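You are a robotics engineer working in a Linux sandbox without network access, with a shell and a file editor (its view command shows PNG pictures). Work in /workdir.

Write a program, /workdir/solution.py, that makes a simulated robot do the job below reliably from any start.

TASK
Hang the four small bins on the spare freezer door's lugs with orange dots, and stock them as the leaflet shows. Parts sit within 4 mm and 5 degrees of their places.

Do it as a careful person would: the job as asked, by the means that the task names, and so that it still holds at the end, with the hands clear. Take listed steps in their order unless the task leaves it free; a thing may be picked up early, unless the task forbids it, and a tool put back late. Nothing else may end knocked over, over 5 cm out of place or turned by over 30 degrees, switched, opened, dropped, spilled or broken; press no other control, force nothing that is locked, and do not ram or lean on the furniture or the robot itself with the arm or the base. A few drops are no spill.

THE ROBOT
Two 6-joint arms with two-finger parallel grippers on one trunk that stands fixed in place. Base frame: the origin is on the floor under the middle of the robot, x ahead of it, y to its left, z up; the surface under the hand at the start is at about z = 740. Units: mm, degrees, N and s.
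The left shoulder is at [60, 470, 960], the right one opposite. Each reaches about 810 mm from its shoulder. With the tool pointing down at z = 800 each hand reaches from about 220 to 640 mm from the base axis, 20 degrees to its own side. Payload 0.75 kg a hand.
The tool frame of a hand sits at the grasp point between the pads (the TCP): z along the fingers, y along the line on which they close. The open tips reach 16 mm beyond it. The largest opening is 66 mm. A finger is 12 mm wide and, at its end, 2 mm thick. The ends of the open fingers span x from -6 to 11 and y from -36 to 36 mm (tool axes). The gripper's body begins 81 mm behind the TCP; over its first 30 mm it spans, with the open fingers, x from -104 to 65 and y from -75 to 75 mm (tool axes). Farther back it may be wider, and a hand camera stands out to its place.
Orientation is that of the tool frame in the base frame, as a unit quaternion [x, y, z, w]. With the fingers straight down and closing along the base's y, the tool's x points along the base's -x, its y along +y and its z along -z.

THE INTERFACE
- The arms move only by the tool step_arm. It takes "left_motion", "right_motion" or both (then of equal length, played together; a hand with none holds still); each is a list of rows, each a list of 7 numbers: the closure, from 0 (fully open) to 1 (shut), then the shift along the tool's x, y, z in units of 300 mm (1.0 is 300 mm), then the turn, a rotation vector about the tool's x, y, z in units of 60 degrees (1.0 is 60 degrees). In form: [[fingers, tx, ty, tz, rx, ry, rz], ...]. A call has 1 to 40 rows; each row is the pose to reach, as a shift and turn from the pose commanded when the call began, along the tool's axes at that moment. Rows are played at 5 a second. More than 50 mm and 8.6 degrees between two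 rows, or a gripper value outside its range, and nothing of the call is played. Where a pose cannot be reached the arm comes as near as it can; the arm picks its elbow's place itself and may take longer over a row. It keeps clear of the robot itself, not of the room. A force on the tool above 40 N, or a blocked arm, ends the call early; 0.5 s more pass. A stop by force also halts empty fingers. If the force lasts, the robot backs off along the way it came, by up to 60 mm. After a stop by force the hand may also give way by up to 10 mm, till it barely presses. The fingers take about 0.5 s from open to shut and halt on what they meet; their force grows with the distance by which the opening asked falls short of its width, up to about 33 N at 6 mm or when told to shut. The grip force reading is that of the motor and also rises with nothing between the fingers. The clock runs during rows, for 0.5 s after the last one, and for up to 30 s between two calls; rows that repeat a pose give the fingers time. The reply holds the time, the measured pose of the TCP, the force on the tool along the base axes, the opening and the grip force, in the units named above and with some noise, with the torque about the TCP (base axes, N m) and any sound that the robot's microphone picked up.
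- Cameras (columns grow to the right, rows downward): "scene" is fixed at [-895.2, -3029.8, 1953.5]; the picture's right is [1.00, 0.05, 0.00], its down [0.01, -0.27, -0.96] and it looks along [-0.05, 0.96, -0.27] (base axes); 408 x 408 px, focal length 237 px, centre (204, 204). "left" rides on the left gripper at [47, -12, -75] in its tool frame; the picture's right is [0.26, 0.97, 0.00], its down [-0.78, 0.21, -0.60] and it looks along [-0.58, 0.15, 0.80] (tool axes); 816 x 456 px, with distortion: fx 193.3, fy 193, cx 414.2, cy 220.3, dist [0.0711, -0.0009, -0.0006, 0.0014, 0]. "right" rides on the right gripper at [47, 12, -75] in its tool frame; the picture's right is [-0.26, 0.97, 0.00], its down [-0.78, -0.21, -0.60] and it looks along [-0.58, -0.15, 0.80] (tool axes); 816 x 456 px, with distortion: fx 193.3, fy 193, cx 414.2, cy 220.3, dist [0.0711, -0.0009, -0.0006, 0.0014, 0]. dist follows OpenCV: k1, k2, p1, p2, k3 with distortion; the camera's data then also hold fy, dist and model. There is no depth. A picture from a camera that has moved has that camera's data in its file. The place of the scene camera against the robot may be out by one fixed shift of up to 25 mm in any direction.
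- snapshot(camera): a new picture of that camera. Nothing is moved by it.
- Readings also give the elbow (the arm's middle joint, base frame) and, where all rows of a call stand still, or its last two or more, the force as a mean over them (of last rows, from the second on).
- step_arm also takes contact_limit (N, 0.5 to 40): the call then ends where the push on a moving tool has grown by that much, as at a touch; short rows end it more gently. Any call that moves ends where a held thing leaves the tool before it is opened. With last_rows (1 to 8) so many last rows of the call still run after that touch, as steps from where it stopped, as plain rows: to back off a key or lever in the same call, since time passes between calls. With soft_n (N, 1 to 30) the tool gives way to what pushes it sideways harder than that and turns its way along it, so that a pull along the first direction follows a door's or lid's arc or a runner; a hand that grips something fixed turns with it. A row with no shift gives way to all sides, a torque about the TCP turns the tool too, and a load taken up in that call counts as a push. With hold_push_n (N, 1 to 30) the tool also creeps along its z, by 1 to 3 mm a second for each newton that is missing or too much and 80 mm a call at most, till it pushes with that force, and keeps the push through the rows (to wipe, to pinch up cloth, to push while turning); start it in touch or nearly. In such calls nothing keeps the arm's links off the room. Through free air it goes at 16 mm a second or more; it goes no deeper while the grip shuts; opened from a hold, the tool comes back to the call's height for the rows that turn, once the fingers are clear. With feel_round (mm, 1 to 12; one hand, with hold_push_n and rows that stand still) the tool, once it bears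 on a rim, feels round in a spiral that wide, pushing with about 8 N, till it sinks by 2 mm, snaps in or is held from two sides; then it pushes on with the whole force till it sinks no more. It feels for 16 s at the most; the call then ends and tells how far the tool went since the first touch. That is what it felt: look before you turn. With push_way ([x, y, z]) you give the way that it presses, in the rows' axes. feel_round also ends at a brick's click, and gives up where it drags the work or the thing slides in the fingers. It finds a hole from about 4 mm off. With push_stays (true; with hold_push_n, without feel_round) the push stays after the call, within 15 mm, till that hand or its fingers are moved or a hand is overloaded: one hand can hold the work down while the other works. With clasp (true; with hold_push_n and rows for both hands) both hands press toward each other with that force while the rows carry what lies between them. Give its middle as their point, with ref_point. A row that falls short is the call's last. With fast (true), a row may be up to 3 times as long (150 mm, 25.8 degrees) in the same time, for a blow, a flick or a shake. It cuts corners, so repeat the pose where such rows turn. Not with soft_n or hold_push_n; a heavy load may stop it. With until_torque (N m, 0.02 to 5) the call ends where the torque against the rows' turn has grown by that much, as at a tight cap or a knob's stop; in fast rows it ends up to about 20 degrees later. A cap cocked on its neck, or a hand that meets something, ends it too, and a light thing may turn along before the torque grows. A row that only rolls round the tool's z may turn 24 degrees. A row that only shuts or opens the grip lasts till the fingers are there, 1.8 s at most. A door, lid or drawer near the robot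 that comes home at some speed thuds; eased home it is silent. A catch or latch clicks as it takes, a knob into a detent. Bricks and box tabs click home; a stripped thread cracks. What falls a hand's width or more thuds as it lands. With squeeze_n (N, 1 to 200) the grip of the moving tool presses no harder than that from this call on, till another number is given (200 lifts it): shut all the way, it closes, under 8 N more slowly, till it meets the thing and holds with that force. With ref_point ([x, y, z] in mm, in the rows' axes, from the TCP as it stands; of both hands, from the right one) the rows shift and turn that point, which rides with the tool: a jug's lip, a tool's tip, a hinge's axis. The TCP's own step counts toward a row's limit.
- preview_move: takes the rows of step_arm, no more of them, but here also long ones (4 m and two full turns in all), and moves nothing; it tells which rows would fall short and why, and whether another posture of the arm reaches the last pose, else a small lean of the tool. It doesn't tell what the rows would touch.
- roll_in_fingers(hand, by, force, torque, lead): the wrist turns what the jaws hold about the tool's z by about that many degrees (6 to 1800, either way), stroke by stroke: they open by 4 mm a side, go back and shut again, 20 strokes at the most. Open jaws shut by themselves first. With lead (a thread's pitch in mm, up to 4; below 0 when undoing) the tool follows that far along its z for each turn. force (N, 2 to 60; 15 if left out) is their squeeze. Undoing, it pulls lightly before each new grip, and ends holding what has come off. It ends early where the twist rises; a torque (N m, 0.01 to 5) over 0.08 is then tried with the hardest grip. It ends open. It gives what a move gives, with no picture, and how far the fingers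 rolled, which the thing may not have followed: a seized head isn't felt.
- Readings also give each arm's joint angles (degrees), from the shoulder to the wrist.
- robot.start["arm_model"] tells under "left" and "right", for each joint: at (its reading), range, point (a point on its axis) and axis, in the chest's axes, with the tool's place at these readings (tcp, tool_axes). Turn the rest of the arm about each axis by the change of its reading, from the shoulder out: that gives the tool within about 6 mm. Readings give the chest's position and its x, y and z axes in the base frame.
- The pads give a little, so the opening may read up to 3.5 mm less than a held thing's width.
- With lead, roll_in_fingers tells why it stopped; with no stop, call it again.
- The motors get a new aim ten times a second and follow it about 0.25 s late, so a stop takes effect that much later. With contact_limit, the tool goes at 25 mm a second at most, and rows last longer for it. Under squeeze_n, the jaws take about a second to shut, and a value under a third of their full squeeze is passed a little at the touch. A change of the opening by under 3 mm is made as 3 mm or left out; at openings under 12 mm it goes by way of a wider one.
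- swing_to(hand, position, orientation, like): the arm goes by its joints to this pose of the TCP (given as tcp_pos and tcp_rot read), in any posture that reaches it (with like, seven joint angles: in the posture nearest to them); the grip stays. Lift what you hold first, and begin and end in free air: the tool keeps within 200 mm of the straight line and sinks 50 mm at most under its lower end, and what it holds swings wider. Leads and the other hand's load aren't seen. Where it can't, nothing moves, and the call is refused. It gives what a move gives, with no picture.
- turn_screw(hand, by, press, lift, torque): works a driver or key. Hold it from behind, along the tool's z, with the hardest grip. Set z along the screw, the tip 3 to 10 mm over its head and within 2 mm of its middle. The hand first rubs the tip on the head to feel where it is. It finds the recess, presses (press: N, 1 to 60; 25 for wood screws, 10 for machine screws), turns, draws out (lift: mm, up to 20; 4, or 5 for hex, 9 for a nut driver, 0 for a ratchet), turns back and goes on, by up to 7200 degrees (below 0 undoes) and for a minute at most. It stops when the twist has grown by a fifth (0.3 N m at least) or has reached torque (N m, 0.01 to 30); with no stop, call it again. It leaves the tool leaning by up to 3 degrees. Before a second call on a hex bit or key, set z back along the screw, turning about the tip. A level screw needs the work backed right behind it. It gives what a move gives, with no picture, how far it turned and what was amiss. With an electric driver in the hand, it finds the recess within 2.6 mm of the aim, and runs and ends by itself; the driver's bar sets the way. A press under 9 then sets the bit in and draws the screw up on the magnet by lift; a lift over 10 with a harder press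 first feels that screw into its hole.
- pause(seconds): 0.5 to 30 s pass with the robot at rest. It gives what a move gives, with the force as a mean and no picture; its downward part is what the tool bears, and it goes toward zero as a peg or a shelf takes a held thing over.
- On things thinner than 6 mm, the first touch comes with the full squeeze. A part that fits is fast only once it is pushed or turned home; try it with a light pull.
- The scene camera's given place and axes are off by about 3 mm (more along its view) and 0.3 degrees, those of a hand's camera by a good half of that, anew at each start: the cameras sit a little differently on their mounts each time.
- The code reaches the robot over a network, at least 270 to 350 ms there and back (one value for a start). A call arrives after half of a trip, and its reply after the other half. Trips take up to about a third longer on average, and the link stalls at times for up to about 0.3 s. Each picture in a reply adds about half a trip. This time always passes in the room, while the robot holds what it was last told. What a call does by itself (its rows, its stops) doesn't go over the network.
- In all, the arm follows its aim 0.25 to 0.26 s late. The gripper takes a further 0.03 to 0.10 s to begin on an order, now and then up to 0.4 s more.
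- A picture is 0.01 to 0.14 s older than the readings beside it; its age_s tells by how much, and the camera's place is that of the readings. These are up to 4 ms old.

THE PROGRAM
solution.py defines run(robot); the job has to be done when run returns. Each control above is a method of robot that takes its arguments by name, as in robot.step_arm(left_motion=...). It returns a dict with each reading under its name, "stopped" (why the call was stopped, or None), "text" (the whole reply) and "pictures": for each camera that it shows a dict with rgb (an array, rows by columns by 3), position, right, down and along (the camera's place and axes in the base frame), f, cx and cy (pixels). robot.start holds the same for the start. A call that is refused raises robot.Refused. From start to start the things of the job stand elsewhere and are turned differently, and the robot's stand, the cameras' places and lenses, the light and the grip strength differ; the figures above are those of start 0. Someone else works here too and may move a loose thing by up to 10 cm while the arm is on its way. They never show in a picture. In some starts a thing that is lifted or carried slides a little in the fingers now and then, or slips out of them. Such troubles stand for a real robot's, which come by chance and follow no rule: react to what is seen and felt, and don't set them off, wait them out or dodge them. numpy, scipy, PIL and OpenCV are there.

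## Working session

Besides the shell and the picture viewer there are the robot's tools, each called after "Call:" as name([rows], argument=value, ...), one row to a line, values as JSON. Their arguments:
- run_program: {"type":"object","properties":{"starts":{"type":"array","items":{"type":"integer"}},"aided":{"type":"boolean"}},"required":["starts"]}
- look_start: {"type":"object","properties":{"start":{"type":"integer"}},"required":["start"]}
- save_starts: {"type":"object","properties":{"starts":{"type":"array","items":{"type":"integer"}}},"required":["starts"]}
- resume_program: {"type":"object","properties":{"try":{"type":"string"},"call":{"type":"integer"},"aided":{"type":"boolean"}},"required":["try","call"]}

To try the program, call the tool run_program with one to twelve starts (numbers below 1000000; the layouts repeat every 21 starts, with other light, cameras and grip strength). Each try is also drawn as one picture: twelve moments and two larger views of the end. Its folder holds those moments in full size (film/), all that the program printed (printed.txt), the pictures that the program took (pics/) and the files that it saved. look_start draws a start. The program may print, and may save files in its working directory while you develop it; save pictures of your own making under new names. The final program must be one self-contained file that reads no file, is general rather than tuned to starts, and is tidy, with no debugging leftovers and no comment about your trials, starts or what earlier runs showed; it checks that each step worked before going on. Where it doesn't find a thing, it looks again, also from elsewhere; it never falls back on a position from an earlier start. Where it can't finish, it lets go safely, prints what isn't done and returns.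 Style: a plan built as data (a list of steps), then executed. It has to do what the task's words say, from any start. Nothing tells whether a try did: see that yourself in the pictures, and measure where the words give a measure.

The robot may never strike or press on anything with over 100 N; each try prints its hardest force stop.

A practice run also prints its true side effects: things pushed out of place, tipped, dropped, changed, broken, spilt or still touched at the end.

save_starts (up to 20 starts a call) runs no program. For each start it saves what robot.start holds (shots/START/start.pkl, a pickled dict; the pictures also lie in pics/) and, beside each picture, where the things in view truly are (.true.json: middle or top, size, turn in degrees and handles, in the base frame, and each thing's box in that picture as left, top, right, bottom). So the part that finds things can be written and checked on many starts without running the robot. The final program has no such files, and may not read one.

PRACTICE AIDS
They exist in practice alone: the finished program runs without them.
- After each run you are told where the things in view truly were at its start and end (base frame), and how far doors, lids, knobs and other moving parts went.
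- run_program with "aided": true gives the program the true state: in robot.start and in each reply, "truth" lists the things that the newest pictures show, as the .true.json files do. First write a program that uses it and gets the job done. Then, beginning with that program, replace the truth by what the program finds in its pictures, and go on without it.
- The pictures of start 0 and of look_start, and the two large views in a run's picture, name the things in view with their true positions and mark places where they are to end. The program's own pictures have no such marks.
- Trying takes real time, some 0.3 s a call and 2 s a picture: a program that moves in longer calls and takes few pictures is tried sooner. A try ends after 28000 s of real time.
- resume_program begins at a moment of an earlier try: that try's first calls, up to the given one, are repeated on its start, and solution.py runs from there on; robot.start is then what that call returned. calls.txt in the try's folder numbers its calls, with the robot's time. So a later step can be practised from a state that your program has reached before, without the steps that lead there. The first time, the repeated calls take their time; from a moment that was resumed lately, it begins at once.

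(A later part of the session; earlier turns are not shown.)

Call:
run_program(starts=[20,42,44,48,49,50,51,52,53,54,55,56], aided=false)

```text
start 20: the program ran to its end; ended at 1726 s after 685 calls; force stops 0; side effects: none; picture: runs/050_start20/film.png
truly, at the start (base frame, mm): small door bin middle [397.0, 451.0, 774.0], turned -90.0 degrees; small door bin middle [397.0, 239.0, 774.0], turned -90.0 degrees; small door bin middle [503.0, 451.0, 774.0], turned -90.0 degrees; small door bin middle [503.0, 239.0, 774.0], turned -90.0 degrees; peach nectar can middle [428.0, 45.0, 793.0], turned 89.0 degrees; peach nectar can middle [399.0, -49.0, 793.0], turned -85.0 degrees; peach nectar can middle [399.0, -133.0, 793.0], turned -60.0 degrees; lemon ice carton middle [474.0, -314.0, 786.0], turned 175.0 degrees; lemon ice carton middle [478.0, -224.0, 790.0], turned -54.0 degrees; freeze pop box middle [499.0, -35.0, 793.0], turned -88.0 degrees; blue t-shirt middle [490.0, -495.0, 779.0], its own corners (two of the hem, then the upper outer ends) [[409.0, -490.0, 746.0], [485.0, -472.0, 745.0], [506.0, -593.0, 745.0], [429.0, -422.0, 747.0]], the middle of its top edge [582.0, -548.0, 746.0], 17% lying open; white tub middle [481.0, -505.0, 777.0], turned -90.0 degrees
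truly, at the end (base frame, mm): small door bin middle [628.0, 8.0, 1047.0], turned -90.0 degrees; small door bin middle [628.0, 8.0, 867.0], turned -90.0 degrees; small door bin middle [629.0, 222.0, 1002.0], turned -90.0 degrees; small door bin middle [629.0, 223.0, 822.0], turned -90.0 degrees; peach nectar can middle [630.0, 222.0, 845.0], turned 115.0 degrees; peach nectar can middle [628.0, 279.0, 845.0], turned -50.0 degrees; peach nectar can middle [630.0, 165.0, 845.0], turned -39.0 degrees; lemon ice carton middle [628.0, -30.0, 887.0], turned -92.0 degrees; lemon ice carton middle [629.0, 50.0, 887.0], turned -90.0 degrees; freeze pop box middle [626.0, 223.0, 1025.0], turned -90.0 degrees; blue t-shirt middle [490.0, -495.0, 779.0], its own corners (two of the hem, then the upper outer ends) [[409.0, -490.0, 746.0], [485.0, -472.0, 745.0], [506.0, -593.0, 745.0], [429.0, -422.0, 747.0]], the middle of its top edge [582.0, -548.0, 746.0], 17% lying open; white tub middle [481.0, -505.0, 777.0], turned -90.0 degrees; bin tray middle [451.0, 345.0, 747.0], turned -90.0 degrees
truly, parts that move: white pizza box left side turns from 90 (shut) to 0 (open) degrees: 0 at the start, 0 to 0 on the way, 0 at the end
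To hang the lower right bin: the bin is not where it should be.
To stand the right carton in the lower right bin: the left arm was stopped: stopped in row 9 (left hand): the held thing left the tool; the commanded pose is now the measured one.
To stand the right carton in the lower right bin: no fingertip reaches the carton.
To stand the right carton in the lower right bin: no fingertip reaches the carton.
To stand the right carton in the lower right bin: no fingertip reaches the carton.
To stand the right carton in the lower right bin: no fingertip reaches the carton.
To stand the right carton in the lower right bin: no fingertip reaches the carton.
To stand the right carton in the lower right bin: no fingertip reaches the carton.
To stand the right carton in the lower right bin: no fingertip reaches the carton.
Not done: stand the right carton in the lower right bin.

start 42: the program ran to its end; ended at 1912 s after 762 calls; force stops 0; side effects: none; picture: runs/050_start42/film.png
truly, at the start (base frame, mm): small door bin middle [397.0, 451.0, 774.0], turned -90.0 degrees; small door bin middle [397.0, 239.0, 774.0], turned -90.0 degrees; small door bin middle [503.0, 451.0, 774.0], turned -90.0 degrees; small door bin middle [503.0, 239.0, 774.0], turned -90.0 degrees; peach nectar can middle [399.0, 35.0, 793.0], turned -110.0 degrees; peach nectar can middle [399.0, -49.0, 793.0], turned -85.0 degrees; peach nectar can middle [410.0, -142.0, 793.0], turned 116.0 degrees; lemon ice carton middle [399.0, -233.0, 790.0], turned -87.0 degrees; lemon ice carton middle [475.0, -233.0, 790.0], turned 76.0 degrees; freeze pop box middle [499.0, -35.0, 793.0], turned -88.0 degrees; blue t-shirt middle [490.0, -495.0, 779.0], its own corners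 (two of the hem, then the upper outer ends) [[409.0, -490.0, 746.0], [485.0, -472.0, 745.0], [506.0, -593.0, 745.0], [429.0, -422.0, 747.0]], the middle of its top edge [582.0, -548.0, 746.0], 17% lying open; white tub middle [481.0, -505.0, 777.0], turned -90.0 degrees
truly, at the end (base frame, mm): small door bin middle [628.0, 7.0, 1047.0], turned -90.0 degrees; small door bin middle [627.0, 7.0, 867.0], turned -90.0 degrees; small door bin middle [627.0, 221.0, 1003.0], turned -90.0 degrees; small door bin middle [627.0, 223.0, 822.0], turned -90.0 degrees; peach nectar can middle [628.0, 280.0, 845.0], turned -60.0 degrees; peach nectar can middle [628.0, 224.0, 845.0], turned -43.0 degrees; peach nectar can middle [628.0, 165.0, 845.0], turned 132.0 degrees; lemon ice carton middle [626.0, -34.0, 887.0], turned 90.0 degrees; lemon ice carton middle [627.0, 53.0, 887.0], turned 90.0 degrees; freeze pop box middle [627.0, 223.0, 1026.0], turned -90.0 degrees; blue t-shirt middle [490.0, -495.0, 779.0], its own corners (two of the hem, then the upper outer ends) [[409.0, -490.0, 746.0], [485.0, -472.0, 745.0], [506.0, -593.0, 745.0], [429.0, -422.0, 747.0]], the middle of its top edge [582.0, -548.0, 746.0], 17% lying open; white tub middle [481.0, -505.0, 777.0], turned -90.0 degrees; bin tray middle [451.0, 345.0, 747.0], turned -90.0 degrees
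To stand the left carton in the lower right bin: the carton sits badly in the fingers.
To stand the right carton in the lower right bin: the carton sits badly in the fingers.
To stand the right carton in the lower right bin: the carton sits badly in the fingers.
To stand the right carton in the lower right bin: the carton sits badly in the fingers.
All bins are hung and stocked.

start 44: the program ran to its end; ended at 1607 s after 627 calls; force stops 0; side effects: none; picture: runs/050_start44/film.png
truly, at the start (base frame, mm): small door bin middle [397.0, 451.0, 774.0], turned -90.0 degrees; small door bin middle [397.0, 239.0, 774.0], turned -90.0 degrees; small door bin middle [503.0, 451.0, 774.0], turned -90.0 degrees; small door bin middle [503.0, 239.0, 774.0], turned -90.0 degrees; peach nectar can middle [399.0, 35.0, 793.0], turned -110.0 degrees; peach nectar can middle [399.0, -49.0, 793.0], turned -85.0 degrees; peach nectar can middle [624.0, -194.0, 789.0], turned -89.0 degrees; lemon ice carton middle [399.0, -233.0, 790.0], turned -87.0 degrees; lemon ice carton middle [488.0, -234.0, 790.0], turned 29.0 degrees; freeze pop box middle [499.0, -35.0, 793.0], turned -88.0 degrees; blue t-shirt middle [490.0, -495.0, 779.0], its own corners (two of the hem, then the upper outer ends) [[409.0, -490.0, 746.0], [485.0, -472.0, 745.0], [506.0, -593.0, 745.0], [429.0, -422.0, 747.0]], the middle of its top edge [582.0, -548.0, 746.0], 17% lying open; white tub middle [481.0, -505.0, 777.0], turned -90.0 degrees
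truly, at the end (base frame, mm): small door bin middle [627.0, 8.0, 1047.0], turned -90.0 degrees; small door bin middle [627.0, 8.0, 867.0], turned -90.0 degrees; small door bin middle [627.0, 221.0, 1002.0], turned -90.0 degrees; small door bin middle [627.0, 222.0, 822.0], turned -90.0 degrees; peach nectar can middle [627.0, 280.0, 845.0], turned -64.0 degrees; peach nectar can middle [627.0, 223.0, 845.0], turned -42.0 degrees; peach nectar can middle [629.0, 165.0, 845.0], turned -113.0 degrees; lemon ice carton middle [629.0, -33.0, 887.0], turned 90.0 degrees; lemon ice carton middle [627.0, 52.0, 887.0], turned 90.0 degrees; freeze pop box middle [628.0, 220.0, 1025.0], turned -89.0 degrees; blue t-shirt middle [490.0, -495.0, 779.0], its own corners (two of the hem, then the upper outer ends) [[409.0, -490.0, 746.0], [485.0, -472.0, 745.0], [506.0, -593.0, 745.0], [429.0, -422.0, 747.0]], the middle of its top edge [582.0, -548.0, 746.0], 17% lying open; white tub middle [481.0, -505.0, 777.0], turned -90.0 degrees; bin tray middle [451.0, 345.0, 747.0], turned -90.0 degrees
truly, parts that move: white pizza box lid turns from 90 (shut) to 0 (open) degrees: 0 at the start, 0 to 0 on the way, 0 at the end; white pizza box left side turns from 90 (shut) to 0 (open) degrees: 0 at the start, 0 to 0 on the way, 0 at the end
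To hang the lower right bin: the bin is not where it should be.
To stand the right carton in the lower right bin: the carton sits badly in the fingers.
All bins are hung and stocked.

start 48: the program ran to its end; ended at 1487 s after 603 calls; force stops 0; side effects: none; picture: runs/050_start48/film.png
truly, at the start (base frame, mm): small door bin middle [397.0, 451.0, 774.0], turned -90.0 degrees; small door bin middle [397.0, 239.0, 774.0], turned -90.0 degrees; small door bin middle [503.0, 451.0, 774.0], turned -90.0 degrees; small door bin middle [503.0, 239.0, 774.0], turned -90.0 degrees; peach nectar can middle [395.0, 23.0, 793.0], turned -109.0 degrees; peach nectar can middle [396.0, -61.0, 793.0], turned -84.0 degrees; peach nectar can middle [622.0, -231.0, 789.0], turned 156.0 degrees; lemon ice carton middle [398.0, -245.0, 790.0], turned -86.0 degrees; lemon ice carton middle [501.0, -229.0, 790.0], turned -177.0 degrees; freeze pop box middle [496.0, -45.0, 793.0], turned -87.0 degrees; blue t-shirt middle [490.0, -495.0, 779.0], its own corners (two of the hem, then the upper outer ends) [[409.0, -490.0, 746.0], [485.0, -472.0, 745.0], [506.0, -593.0, 745.0], [429.0, -422.0, 747.0]], the middle of its top edge [582.0, -548.0, 746.0], 17% lying open; white tub middle [481.0, -505.0, 777.0], turned -90.0 degrees
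truly, at the end (base frame, mm): small door bin middle [628.0, 8.0, 1047.0], turned -90.0 degrees; small door bin middle [627.0, 7.0, 867.0], turned -90.0 degrees; small door bin middle [627.0, 221.0, 1002.0], turned -90.0 degrees; small door bin middle [627.0, 223.0, 822.0], turned -90.0 degrees; peach nectar can middle [628.0, 280.0, 845.0], turned -77.0 degrees; peach nectar can middle [626.0, 224.0, 845.0], turned -33.0 degrees; peach nectar can middle [630.0, 166.0, 845.0], turned 169.0 degrees; lemon ice carton middle [628.0, -36.0, 887.0], turned 89.0 degrees; lemon ice carton middle [627.0, 51.0, 887.0], turned -90.0 degrees; freeze pop box middle [626.0, 223.0, 1025.0], turned -89.0 degrees; blue t-shirt middle [490.0, -495.0, 779.0], its own corners (two of the hem, then the upper outer ends) [[409.0, -490.0, 746.0], [485.0, -472.0, 745.0], [506.0, -593.0, 745.0], [429.0, -422.0, 747.0]], the middle of its top edge [582.0, -548.0, 746.0], 17% lying open; white tub middle [481.0, -505.0, 777.0], turned -90.0 degrees; bin tray middle [451.0, 345.0, 747.0], turned -90.0 degrees
truly, parts that move: white pizza box left side turns from 90 (shut) to 0 (open) degrees: 0 at the start, 0 to 0 on the way, 0 at the end
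To stand the right carton in the lower right bin: the carton sits badly in the fingers.
All bins are hung and stocked.

start 49: the program ran to its end; ended at 1912 s after 738 calls; force stops 0; side effects: none; picture: runs/050_start49/film.png
truly, at the start (base frame, mm): small door bin middle [390.0, 439.0, 774.0], turned -89.0 degrees; small door bin middle [393.0, 227.0, 774.0], turned -89.0 degrees; small door bin middle [496.0, 441.0, 774.0], turned -89.0 degrees; small door bin middle [499.0, 229.0, 774.0], turned -89.0 degrees; peach nectar can middle [399.0, 35.0, 793.0], turned -110.0 degrees; peach nectar can middle [399.0, -49.0, 793.0], turned -85.0 degrees; peach nectar can middle [601.0, -211.0, 789.0], turned -89.0 degrees; lemon ice carton middle [398.0, -218.0, 790.0], turned 160.0 degrees; lemon ice carton middle [488.0, -199.0, 790.0], turned 98.0 degrees; freeze pop box middle [499.0, -35.0, 793.0], turned -88.0 degrees; blue t-shirt middle [490.0, -495.0, 779.0], its own corners (two of the hem, then the upper outer ends) [[409.0, -490.0, 746.0], [485.0, -472.0, 745.0], [506.0, -593.0, 745.0], [429.0, -422.0, 747.0]], the middle of its top edge [582.0, -548.0, 746.0], 17% lying open; white tub middle [481.0, -505.0, 777.0], turned -90.0 degrees
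truly, at the end (base frame, mm): small door bin middle [530.0, 119.0, 832.0], turned -80.0 degrees; small door bin middle [627.0, 7.0, 867.0], turned -90.0 degrees; small door bin middle [628.0, 221.0, 1002.0], turned -90.0 degrees; lemon ice carton middle [629.0, -34.0, 887.0], turned 90.0 degrees; freeze pop box middle [498.0, -35.0, 793.0], turned -87.0 degrees; blue t-shirt middle [490.0, -495.0, 779.0], its own corners (two of the hem, then the upper outer ends) [[409.0, -490.0, 746.0], [485.0, -472.0, 745.0], [506.0, -593.0, 745.0], [429.0, -422.0, 747.0]], the middle of its top edge [582.0, -548.0, 746.0], 17% lying open; white tub middle [481.0, -505.0, 777.0], turned -90.0 degrees; bin tray middle [446.0, 334.0, 747.0], turned -89.0 degrees
To hang the upper right bin: the left arm was stopped: stopped in row 4 (left hand): the held thing left the tool; the commanded pose is now the measured one.
To hang the upper right bin: no loose bin is in sight.
To hang the upper right bin: no loose bin is in sight.
To hang the upper right bin: no loose bin is in sight.
To hang the upper right bin: no loose bin is in sight.
Giving up: could not hang the upper right bin.
Not done: hang the upper right bin; stand the box in the upper left bin.

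start 50: the program ran to its end; ended at 1464 s after 592 calls; force stops 0; side effects: none; picture: runs/050_start50/film.png
truly, at the start (base frame, mm): small door bin middle [387.0, 423.0, 774.0], turned -89.0 degrees; small door bin middle [392.0, 211.0, 774.0], turned -89.0 degrees; small door bin middle [493.0, 426.0, 774.0], turned -89.0 degrees; small door bin middle [498.0, 214.0, 774.0], turned -89.0 degrees; peach nectar can middle [399.0, 35.0, 793.0], turned -110.0 degrees; peach nectar can middle [399.0, -49.0, 793.0], turned -85.0 degrees; peach nectar can middle [399.0, -133.0, 793.0], turned -60.0 degrees; lemon ice carton middle [399.0, -233.0, 790.0], turned -87.0 degrees; lemon ice carton middle [499.0, -209.0, 790.0], turned -92.0 degrees; freeze pop box middle [499.0, -35.0, 793.0], turned -88.0 degrees; blue t-shirt middle [490.0, -495.0, 779.0], its own corners (two of the hem, then the upper outer ends) [[409.0, -490.0, 746.0], [485.0, -472.0, 745.0], [506.0, -593.0, 745.0], [429.0, -422.0, 747.0]], the middle of its top edge [582.0, -548.0, 746.0], 17% lying open; white tub middle [481.0, -505.0, 777.0], turned -90.0 degrees
truly, at the end (base frame, mm): small door bin middle [627.0, 8.0, 1047.0], turned -90.0 degrees; small door bin middle [627.0, 7.0, 867.0], turned -90.0 degrees; small door bin middle [627.0, 223.0, 1002.0], turned -90.0 degrees; small door bin middle [627.0, 222.0, 822.0], turned -90.0 degrees; peach nectar can middle [626.0, 276.0, 845.0], turned -83.0 degrees; peach nectar can middle [627.0, 222.0, 845.0], turned -40.0 degrees; peach nectar can middle [629.0, 164.0, 845.0], turned -34.0 degrees; lemon ice carton middle [630.0, -31.0, 887.0], turned -90.0 degrees; lemon ice carton middle [629.0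, 49.0, 887.0], turned -90.0 degrees; freeze pop box middle [628.0, 224.0, 1025.0], turned -90.0 degrees; blue t-shirt middle [490.0, -495.0, 779.0], its own corners (two of the hem, then the upper outer ends) [[409.0, -490.0, 746.0], [485.0, -472.0, 745.0], [506.0, -593.0, 745.0], [429.0, -422.0, 747.0]], the middle of its top edge [582.0, -548.0, 746.0], 17% lying open; white tub middle [481.0, -505.0, 777.0], turned -90.0 degrees; bin tray middle [444.0, 318.0, 747.0], turned -89.0 degrees
truly, parts that move: white pizza box left lid wing turns from 90 (shut) to 0 (open) degrees: 0 at the start, 0 to 0 on the way, 0 at the end
To stand the right carton in the lower right bin: the carton is not where it should be.
To stand the right carton in the lower right bin: no fingertip reaches the carton.
To stand the right carton in the lower right bin: no fingertip reaches the carton.
To stand the right carton in the lower right bin: no fingertip reaches the carton.
To stand the right carton in the lower right bin: no fingertip reaches the carton.
To stand the right carton in the lower right bin: no fingertip reaches the carton.
All bins are hung and stocked.

start 51: the program ran to its end; ended at 1712 s after 691 calls; force stops 0; side effects: none; picture: runs/050_start51/film.png
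truly, at the start (base frame, mm): small door bin middle [397.0, 451.0, 774.0], turned -90.0 degrees; small door bin middle [397.0, 239.0, 774.0], turned -90.0 degrees; small door bin middle [503.0, 451.0, 774.0], turned -90.0 degrees; small door bin middle [503.0, 239.0, 774.0], turned -90.0 degrees; peach nectar can middle [397.0, 40.0, 793.0], turned -112.0 degrees; peach nectar can middle [394.0, -44.0, 793.0], turned -87.0 degrees; peach nectar can middle [406.0, -126.0, 793.0], turned -159.0 degrees; lemon ice carton middle [388.0, -228.0, 790.0], turned -89.0 degrees; lemon ice carton middle [488.0, -207.0, 790.0], turned -94.0 degrees; freeze pop box middle [495.0, -33.0, 793.0], turned -90.0 degrees; blue t-shirt middle [490.0, -495.0, 779.0], its own corners (two of the hem, then the upper outer ends) [[409.0, -490.0, 746.0], [485.0, -472.0, 745.0], [506.0, -593.0, 745.0], [429.0, -422.0, 747.0]], the middle of its top edge [582.0, -548.0, 746.0], 17% lying open; white tub middle [481.0, -505.0, 777.0], turned -90.0 degrees
truly, at the end (base frame, mm): small door bin middle [628.0, 8.0, 1047.0], turned -90.0 degrees; small door bin middle [628.0, 8.0, 867.0], turned -90.0 degrees; small door bin middle [629.0, 223.0, 1002.0], turned -90.0 degrees; small door bin middle [629.0, 224.0, 822.0], turned -90.0 degrees; peach nectar can middle [629.0, 282.0, 845.0], turned -75.0 degrees; peach nectar can middle [628.0, 223.0, 845.0], turned -34.0 degrees; peach nectar can middle [628.0, 168.0, 845.0], turned -136.0 degrees; lemon ice carton middle [628.0, -35.0, 887.0], turned -93.0 degrees; lemon ice carton middle [629.0, 49.0, 887.0], turned -91.0 degrees; freeze pop box middle [627.0, 224.0, 1025.0], turned 90.0 degrees; blue t-shirt middle [490.0, -495.0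, 779.0], its own corners (two of the hem, then the upper outer ends) [[409.0, -490.0, 746.0], [485.0, -472.0, 745.0], [506.0, -593.0, 745.0], [429.0, -422.0, 747.0]], the middle of its top edge [582.0, -548.0, 746.0], 17% lying open; white tub middle [481.0, -505.0, 777.0], turned -90.0 degrees; bin tray middle [451.0, 345.0, 747.0], turned -90.0 degrees
To hang the upper left bin: the bin has moved.
To hang the upper left bin: the left arm was stopped: stopped in row 8 (left hand): the held thing left the tool; the commanded pose is now the measured one.
To stand the box in the upper left bin: the box sits badly in the fingers.
To stand the box in the upper left bin: the left arm was stopped: stopped in row 5 (left hand): the held thing left the tool; the commanded pose is now the measured one.
All bins are hung and stocked.

start 52: the program ran to its end; ended at 1414 s after 569 calls; force stops 0; side effects: none; picture: runs/050_start52/film.png
truly, at the start (base frame, mm): small door bin middle [397.0, 501.0, 774.0], turned -90.0 degrees; small door bin middle [397.0, 289.0, 774.0], turned -90.0 degrees; small door bin middle [503.0, 501.0, 774.0], turned -90.0 degrees; small door bin middle [503.0, 289.0, 774.0], turned -90.0 degrees; peach nectar can middle [399.0, 85.0, 793.0], turned -110.0 degrees; peach nectar can middle [399.0, 1.0, 793.0], turned -85.0 degrees; peach nectar can middle [522.0, -121.0, 793.0], turned 84.0 degrees; lemon ice carton middle [399.0, -183.0, 790.0], turned -87.0 degrees; lemon ice carton middle [393.0, -264.0, 786.0], turned -4.0 degrees; freeze pop box middle [499.0, 15.0, 793.0], turned -88.0 degrees; blue t-shirt middle [490.0, -445.0, 779.0], its own corners (two of the hem, then the upper outer ends)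 [[409.0, -440.0, 746.0], [485.0, -422.0, 745.0], [506.0, -543.0, 745.0], [429.0, -372.0, 747.0]], the middle of its top edge [582.0, -498.0, 746.0], 17% lying open; white tub middle [481.0, -455.0, 777.0], turned -90.0 degrees
truly, at the end (base frame, mm): small door bin middle [627.0, 60.0, 1047.0], turned -90.0 degrees; small door bin middle [627.0, 58.0, 867.0], turned -90.0 degrees; small door bin middle [627.0, 273.0, 1002.0], turned -90.0 degrees; small door bin middle [627.0, 273.0, 822.0], turned -90.0 degrees; peach nectar can middle [625.0, 328.0, 845.0], turned -74.0 degrees; peach nectar can middle [629.0, 274.0, 845.0], turned -51.0 degrees; peach nectar can middle [625.0, 218.0, 845.0], turned 123.0 degrees; lemon ice carton middle [626.0, 100.0, 887.0], turned -89.0 degrees; lemon ice carton middle [627.0, 14.0, 887.0], turned 90.0 degrees; freeze pop box middle [627.0, 274.0, 1025.0], turned -90.0 degrees; blue t-shirt middle [490.0, -445.0, 779.0], its own corners (two of the hem, then the upper outer ends) [[409.0, -440.0, 746.0], [485.0, -422.0, 745.0], [506.0, -543.0, 745.0], [429.0, -372.0, 747.0]], the middle of its top edge [582.0, -498.0, 746.0], 17% lying open; white tub middle [481.0, -455.0, 777.0], turned -90.0 degrees; bin tray middle [451.0, 395.0, 747.0], turned -90.0 degrees
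All bins are hung and stocked.

start 53: the program ran to its end; ended at 1211 s after 485 calls; force stops 0; side effects: none; picture: runs/050_start53/film.png
truly, at the start (base frame, mm): small door bin middle [397.0, 451.0, 774.0], turned -90.0 degrees; small door bin middle [397.0, 239.0, 774.0], turned -90.0 degrees; small door bin middle [503.0, 451.0, 774.0], turned -90.0 degrees; small door bin middle [503.0, 239.0, 774.0], turned -90.0 degrees; peach nectar can middle [399.0, 35.0, 793.0], turned -110.0 degrees; peach nectar can middle [399.0, -49.0, 793.0], turned -85.0 degrees; peach nectar can middle [382.0, -139.0, 793.0], turned -137.0 degrees; lemon ice carton middle [606.0, -185.0, 786.0], turned 66.0 degrees; lemon ice carton middle [496.0, -239.0, 790.0], turned -126.0 degrees; freeze pop box middle [499.0, -35.0, 793.0], turned -88.0 degrees; blue t-shirt middle [490.0, -495.0, 779.0], its own corners (two of the hem, then the upper outer ends) [[409.0, -490.0, 746.0], [485.0, -472.0, 745.0], [506.0, -593.0, 745.0], [429.0, -422.0, 747.0]], the middle of its top edge [582.0, -548.0, 746.0], 17% lying open; white tub middle [481.0, -505.0, 777.0], turned -90.0 degrees
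truly, at the end (base frame, mm): small door bin middle [627.0, 9.0, 1047.0], turned -90.0 degrees; small door bin middle [627.0, 9.0, 867.0], turned -90.0 degrees; small door bin middle [627.0, 222.0, 1002.0], turned -90.0 degrees; small door bin middle [627.0, 223.0, 822.0], turned -90.0 degrees; peach nectar can middle [626.0, 224.0, 845.0], turned -44.0 degrees; peach nectar can middle [626.0, 165.0, 845.0], turned -110.0 degrees; lemon ice carton middle [627.0, -33.0, 887.0], turned 90.0 degrees; lemon ice carton middle [628.0, 52.0, 887.0], turned -90.0 degrees; freeze pop box middle [627.0, 222.0, 1025.0], turned -90.0 degrees; blue t-shirt middle [490.0, -495.0, 779.0], its own corners (two of the hem, then the upper outer ends) [[409.0, -490.0, 746.0], [485.0, -472.0, 745.0], [506.0, -593.0, 745.0], [429.0, -422.0, 747.0]], the middle of its top edge [582.0, -548.0, 746.0], 17% lying open; white tub middle [481.0, -505.0, 777.0], turned -90.0 degrees; bin tray middle [451.0, 345.0, 747.0], turned -90.0 degrees
truly, parts that move: white pizza box left side turns from 90 (shut) to 0 (open) degrees: 0 at the start, 0 to 0 on the way, 0 at the end
All bins are hung and stocked.

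start 54: the program ran to its end; ended at 1479 s after 613 calls; force stops 0; side effects: none; picture: runs/050_start54/film.png
truly, at the start (base frame, mm): small door bin middle [395.0, 442.0, 774.0], turned -90.0 degrees; small door bin middle [393.0, 230.0, 774.0], turned -90.0 degrees; small door bin middle [501.0, 441.0, 774.0], turned -90.0 degrees; small door bin middle [499.0, 229.0, 774.0], turned -90.0 degrees; peach nectar can middle [400.0, 16.0, 793.0], turned -168.0 degrees; peach nectar can middle [382.0, -78.0, 793.0], turned -90.0 degrees; lemon ice carton middle [378.0, -217.0, 790.0], turned 159.0 degrees; lemon ice carton middle [462.0, -268.0, 790.0], turned 75.0 degrees; freeze pop box middle [483.0, -73.0, 793.0], turned -93.0 degrees; blue t-shirt middle [490.0, -495.0, 779.0], its own corners (two of the hem, then the upper outer ends) [[409.0, -490.0, 746.0], [485.0, -472.0, 745.0], [506.0, -593.0, 745.0], [429.0, -422.0, 747.0]], the middle of its top edge [582.0, -548.0, 746.0], 17% lying open; white tub middle [481.0, -505.0, 777.0], turned -90.0 degrees
truly, at the end (base frame, mm): small door bin middle [627.0, 7.0, 1047.0], turned -90.0 degrees; small door bin middle [627.0, 8.0, 867.0], turned -90.0 degrees; small door bin middle [627.0, 222.0, 1002.0], turned -90.0 degrees; small door bin middle [627.0, 222.0, 822.0], turned -90.0 degrees; peach nectar can middle [628.0, 280.0, 845.0], turned -132.0 degrees; peach nectar can middle [626.0, 223.0, 845.0], turned -22.0 degrees; peach nectar can middle [627.0, 164.0, 845.0], turned -165.0 degrees; lemon ice carton middle [628.0, -33.0, 887.0], turned -91.0 degrees; lemon ice carton middle [628.0, 50.0, 887.0], turned 91.0 degrees; freeze pop box middle [627.0, 222.0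, 1025.0], turned -89.0 degrees; blue t-shirt middle [490.0, -495.0, 779.0], its own corners (two of the hem, then the upper outer ends) [[409.0, -490.0, 746.0], [485.0, -472.0, 745.0], [506.0, -593.0, 745.0], [429.0, -422.0, 747.0]], the middle of its top edge [582.0, -548.0, 746.0], 17% lying open; white tub middle [481.0, -505.0, 777.0], turned -90.0 degrees; bin tray middle [448.0, 335.0, 747.0], turned -90.0 degrees
truly, parts that move: white pizza box lid turns from 90 (shut) to 0 (open) degrees: 0 at the start, 0 to 0 on the way, 0 at the end
To stand the right carton in the lower right bin: the left arm was stopped: stopped in row 7 (left hand): the held thing left the tool; the commanded pose is now the measured one.
All bins are hung and stocked.

start 55: the program ran to its end; ended at 1437 s after 592 calls; force stops 0; side effects: none; picture: runs/050_start55/film.png
truly, at the start (base frame, mm): small door bin middle [397.0, 451.0, 774.0], turned -90.0 degrees; small door bin middle [397.0, 239.0, 774.0], turned -90.0 degrees; small door bin middle [503.0, 451.0, 774.0], turned -90.0 degrees; small door bin middle [503.0, 239.0, 774.0], turned -90.0 degrees; peach nectar can middle [395.0, 33.0, 793.0], turned -110.0 degrees; peach nectar can middle [395.0, -51.0, 793.0], turned -85.0 degrees; peach nectar can middle [395.0, -135.0, 793.0], turned -60.0 degrees; lemon ice carton middle [411.0, -230.0, 790.0], turned -87.0 degrees; lemon ice carton middle [501.0, -237.0, 790.0], turned -162.0 degrees; freeze pop box middle [495.0, -37.0, 793.0], turned -88.0 degrees; blue t-shirt middle [490.0, -495.0, 779.0], its own corners (two of the hem, then the upper outer ends) [[409.0, -490.0, 746.0], [485.0, -472.0, 745.0], [506.0, -593.0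, 745.0], [429.0, -422.0, 747.0]], the middle of its top edge [582.0, -548.0, 746.0], 17% lying open; white tub middle [481.0, -505.0, 777.0], turned -90.0 degrees
truly, at the end (base frame, mm): small door bin middle [628.0, 7.0, 1047.0], turned -90.0 degrees; small door bin middle [627.0, 7.0, 867.0], turned -90.0 degrees; small door bin middle [627.0, 221.0, 1002.0], turned -90.0 degrees; small door bin middle [627.0, 222.0, 822.0], turned -90.0 degrees; peach nectar can middle [629.0, 222.0, 845.0], turned -33.0 degrees; peach nectar can middle [629.0, 164.0, 845.0], turned -35.0 degrees; lemon ice carton middle [629.0, -35.0, 887.0], turned -90.0 degrees; lemon ice carton middle [628.0, 50.0, 887.0], turned -90.0 degrees; freeze pop box middle [627.0, 223.0, 1025.0], turned -90.0 degrees; blue t-shirt middle [490.0, -495.0, 779.0], its own corners (two of the hem, then the upper outer ends) [[409.0, -490.0, 746.0], [485.0, -472.0, 745.0], [506.0, -593.0, 745.0], [429.0, -422.0, 747.0]], the middle of its top edge [582.0, -548.0, 746.0], 17% lying open; white tub middle [481.0, -505.0, 777.0], turned -90.0 degrees; bin tray middle [451.0, 345.0, 747.0], turned -90.0 degrees
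truly, parts that move: white pizza box left side turns from 90 (shut) to 0 (open) degrees: 0 at the start, 0 to 0 on the way, 0 at the end
All bins are hung and stocked.

start 56: the program ran to its end; ended at 1483 s after 620 calls; force stops 0; side effects: none; picture: runs/050_start56/film.png
truly, at the start (base frame, mm): small door bin middle [397.0, 451.0, 774.0], turned -90.0 degrees; small door bin middle [397.0, 239.0, 774.0], turned -90.0 degrees; small door bin middle [503.0, 451.0, 774.0], turned -90.0 degrees; small door bin middle [503.0, 239.0, 774.0], turned -90.0 degrees; peach nectar can middle [397.0, 22.0, 793.0], turned -110.0 degrees; peach nectar can middle [397.0, -62.0, 793.0], turned -85.0 degrees; peach nectar can middle [380.0, -143.0, 793.0], turned 97.0 degrees; lemon ice carton middle [397.0, -246.0, 790.0], turned -87.0 degrees; lemon ice carton middle [497.0, -222.0, 790.0], turned -92.0 degrees; freeze pop box middle [497.0, -48.0, 793.0], turned -88.0 degrees; blue t-shirt middle [490.0, -495.0, 779.0], its own corners (two of the hem, then the upper outer ends) [[409.0, -490.0, 746.0], [485.0, -472.0, 745.0], [506.0, -593.0, 745.0], [429.0, -422.0, 747.0]], the middle of its top edge [582.0, -548.0, 746.0], 17% lying open; white tub middle [481.0, -505.0, 777.0], turned -90.0 degrees
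truly, at the end (base frame, mm): small door bin middle [627.0, 10.0, 1047.0], turned -90.0 degrees; small door bin middle [627.0, 7.0, 867.0], turned -90.0 degrees; small door bin middle [627.0, 224.0, 1002.0], turned -90.0 degrees; small door bin middle [627.0, 223.0, 822.0], turned -90.0 degrees; peach nectar can middle [628.0, 223.0, 845.0], turned -37.0 degrees; peach nectar can middle [627.0, 165.0, 845.0], turned 127.0 degrees; lemon ice carton middle [629.0, -33.0, 887.0], turned -90.0 degrees; lemon ice carton middle [627.0, 49.0, 887.0], turned -89.0 degrees; freeze pop box middle [629.0, 223.0, 1025.0], turned -90.0 degrees; blue t-shirt middle [490.0, -495.0, 779.0], its own corners (two of the hem, then the upper outer ends) [[409.0, -490.0, 746.0], [485.0, -472.0, 745.0], [506.0, -593.0, 745.0], [429.0, -422.0, 747.0]], the middle of its top edge [582.0, -548.0, 746.0], 17% lying open; white tub middle [481.0, -505.0, 777.0], turned -90.0 degrees; bin tray middle [451.0, 345.0, 747.0], turned -90.0 degrees
To hang the upper right bin: the bin is not where it should be.
To hang the upper right bin: the bin is not where it should be.
All bins are hung and stocked.
```

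View /workdir/runs/050_start49/film.png

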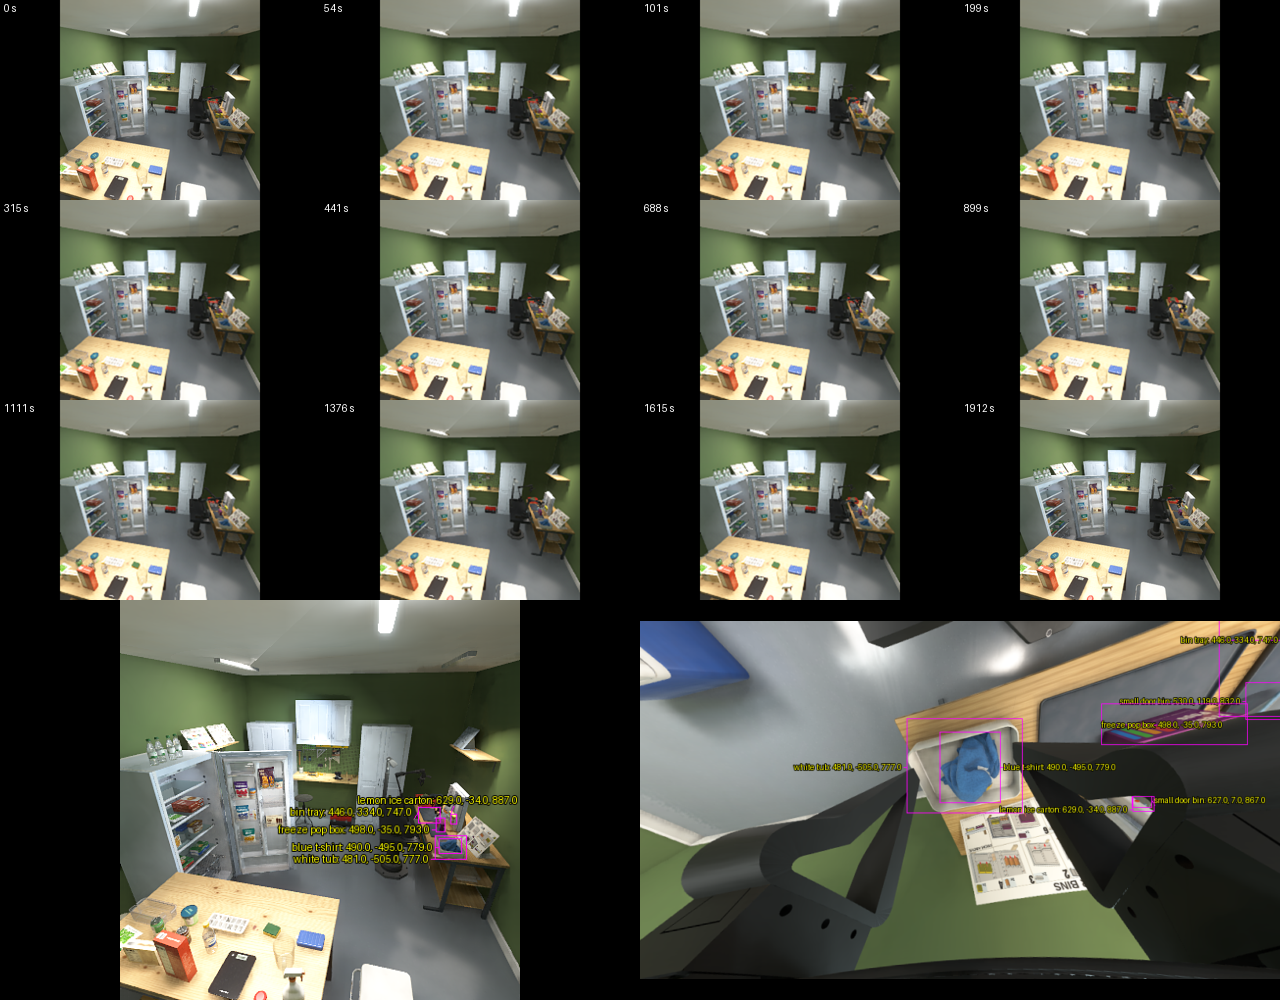

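```bash
cd /workdir; ls runs/050_start49 runs/050_start49/film; ls runs/050_start49/pics | wc -l; grep -n -i "left the tool\|thud" runs/050_start*/calls.txt | cut -c1-250; head -5 runs/050_start49/calls.txt
```

```text
runs/050_start49:
calls.txt
film
film.png
pics
printed.txt
solution.py

runs/050_start49/film:
00_0s.png
01_54s.png
02_101s.png
03_199s.png
04_315s.png
05_441s.png
06_688s.png
07_899s.png
08_1111s.png
09_1376s.png
10_1615s.png
11_1912s.png
450
1 0.9 s swing_to
2 5.2 s step_arm
3 7.1 s step_arm
4 7.4 s snapshot
5 11.8 s step_arm
```

```bash
cd /workdir; ls runs/050_start49/pics | grep png | tail -100 | tr '\n' ' '; tail -150 runs/050_start49/calls.txt | head -60 | tr '\n' ';'
```

```text
520_left.png 524_left.png 530_left.png 537_left.png 540_left.png 547_left.png 549_left.png 553_left.png 561_left.png 565_left.png 567_left.png 577_left.png 579_left.png 583_left.png 585_left.png 591_left.png 600_left.png 602_left.png 604_left.png 608_right.png 610_right.png 613_right.png 615_right.png 618_left.png 620_left.png 622_left.png 625_right.png 627_right.png 629_right.png 631_right.png 634_left.png 637_left.png 639_left.png 642_right.png 644_right.png 646_right.png 648_right.png 651_left.png 653_left.png 655_left.png 658_right.png 660_right.png 662_right.png 664_right.png 668_left.png 670_left.png 672_left.png 675_right.png 677_right.png 679_right.png 681_right.png 684_left.png 686_left.png 688_left.png 691_right.png 693_right.png 695_right.png 698_right.png 701_left.png 703_left.png 705_left.png 708_right.png 710_right.png 712_right.png 714_right.png 717_left.png 719_left.png 721_left.png 724_right.png 726_right.png 729_right.png 731_right.png 734_left.png 736_left.png 738_left.png 741_right.png 743_right.png 745_right.png 747_right.png 750_left.png 752_left.png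 754_left.png 757_right.png 760_right.png 762_right.png 764_right.png 767_left.png 769_left.png 771_left.png 774_right.png 776_right.png 778_right.png 780_right.png 783_left.png 785_left.png 787_left.png 790_right.png 792_right.png 795_right.png 797_right.png 589 1474.7 s step_arm;590 1475.0 s snapshot;591 1486.5 s step_arm;592 1490.9 s step_arm;593 1491.3 s snapshot;594 1496.3 s step_arm;595 1496.7 s snapshot;596 1500.4 s step_arm;597 1500.8 s snapshot;598 1504.7 s step_arm;599 1510.4 s step_arm;600 1510.8 s snapshot;601 1515.7 s step_arm;602 1516.0 s snapshot;603 1519.7 s step_arm;604 1520.1 s snapshot;605 1523.3 s step_arm;606 1523.6 s snapshot;607 1533.9 s step_arm;608 1537.6 s step_arm;609 1538.0 s snapshot;610 1543.0 s step_arm;611 1543.3 s snapshot;612 1546.4 s step_arm;613 1546.8 s snapshot;614 1550.2 s step_arm;615 1556.7 s step_arm;616 1557.0 s snapshot;617 1561.1 s step_arm;618 1561.5 s snapshot;619 1564.9 s step_arm;620 1565.3 s snapshot;621 1568.5 s step_arm;622 1568.8 s snapshot;623 1579.3 s step_arm;624 1584.4 s step_arm;625 1584.7 s snapshot;626 1589.2 s step_arm;627 1589.5 s snapshot;628 1593.2 s step_arm;629 1593.5 s snapshot;630 1597.2 s step_arm;631 1602.0 s step_arm;632 1602.4 s snapshot;633 1607.2 s step_arm;634 1607.6 s snapshot;635 1611.5 s step_arm;636 1611.8 s snapshot;637 1615.1 s step_arm;638 1615.4 s snapshot;639 1625.8 s step_arm;640 1630.2 s step_arm;641 1630.6 s snapshot;642 1635.6 s step_arm;643 1636.0 s snapshot;644 1639.6 s step_arm;645 1640.0 s snapshot;646 1643.8 s step_arm;647 1649.3 s step_arm;648 1649.6 s snapshot;
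```

```bash
cd /workdir; cat > dev/mont.py <<'E'
import sys,cv2,numpy as np,glob
run=sys.argv[1]; ims=[]
for n in sys.argv[2:]:
    f=[f for f in glob.glob(f'/workdir/runs/{run}/pics/{int(n):03d}_*.png')][0]
    im=cv2.imread(f); cv2.putText(im,f.split('/')[-1],(5,20),0,0.7,(0,255,255),2); ims.append(im)
while len(ims)%2: ims.append(0*ims[0])
cv2.imwrite('/workdir/pics/m.png',np.vstack([np.hstack(ims[i:i+2]) for i in range(0,len(ims),2)]))
E
python3 dev/mont.py 050_start49 579 583 585 591 600 602 608 610
```

```text
(no output)
```

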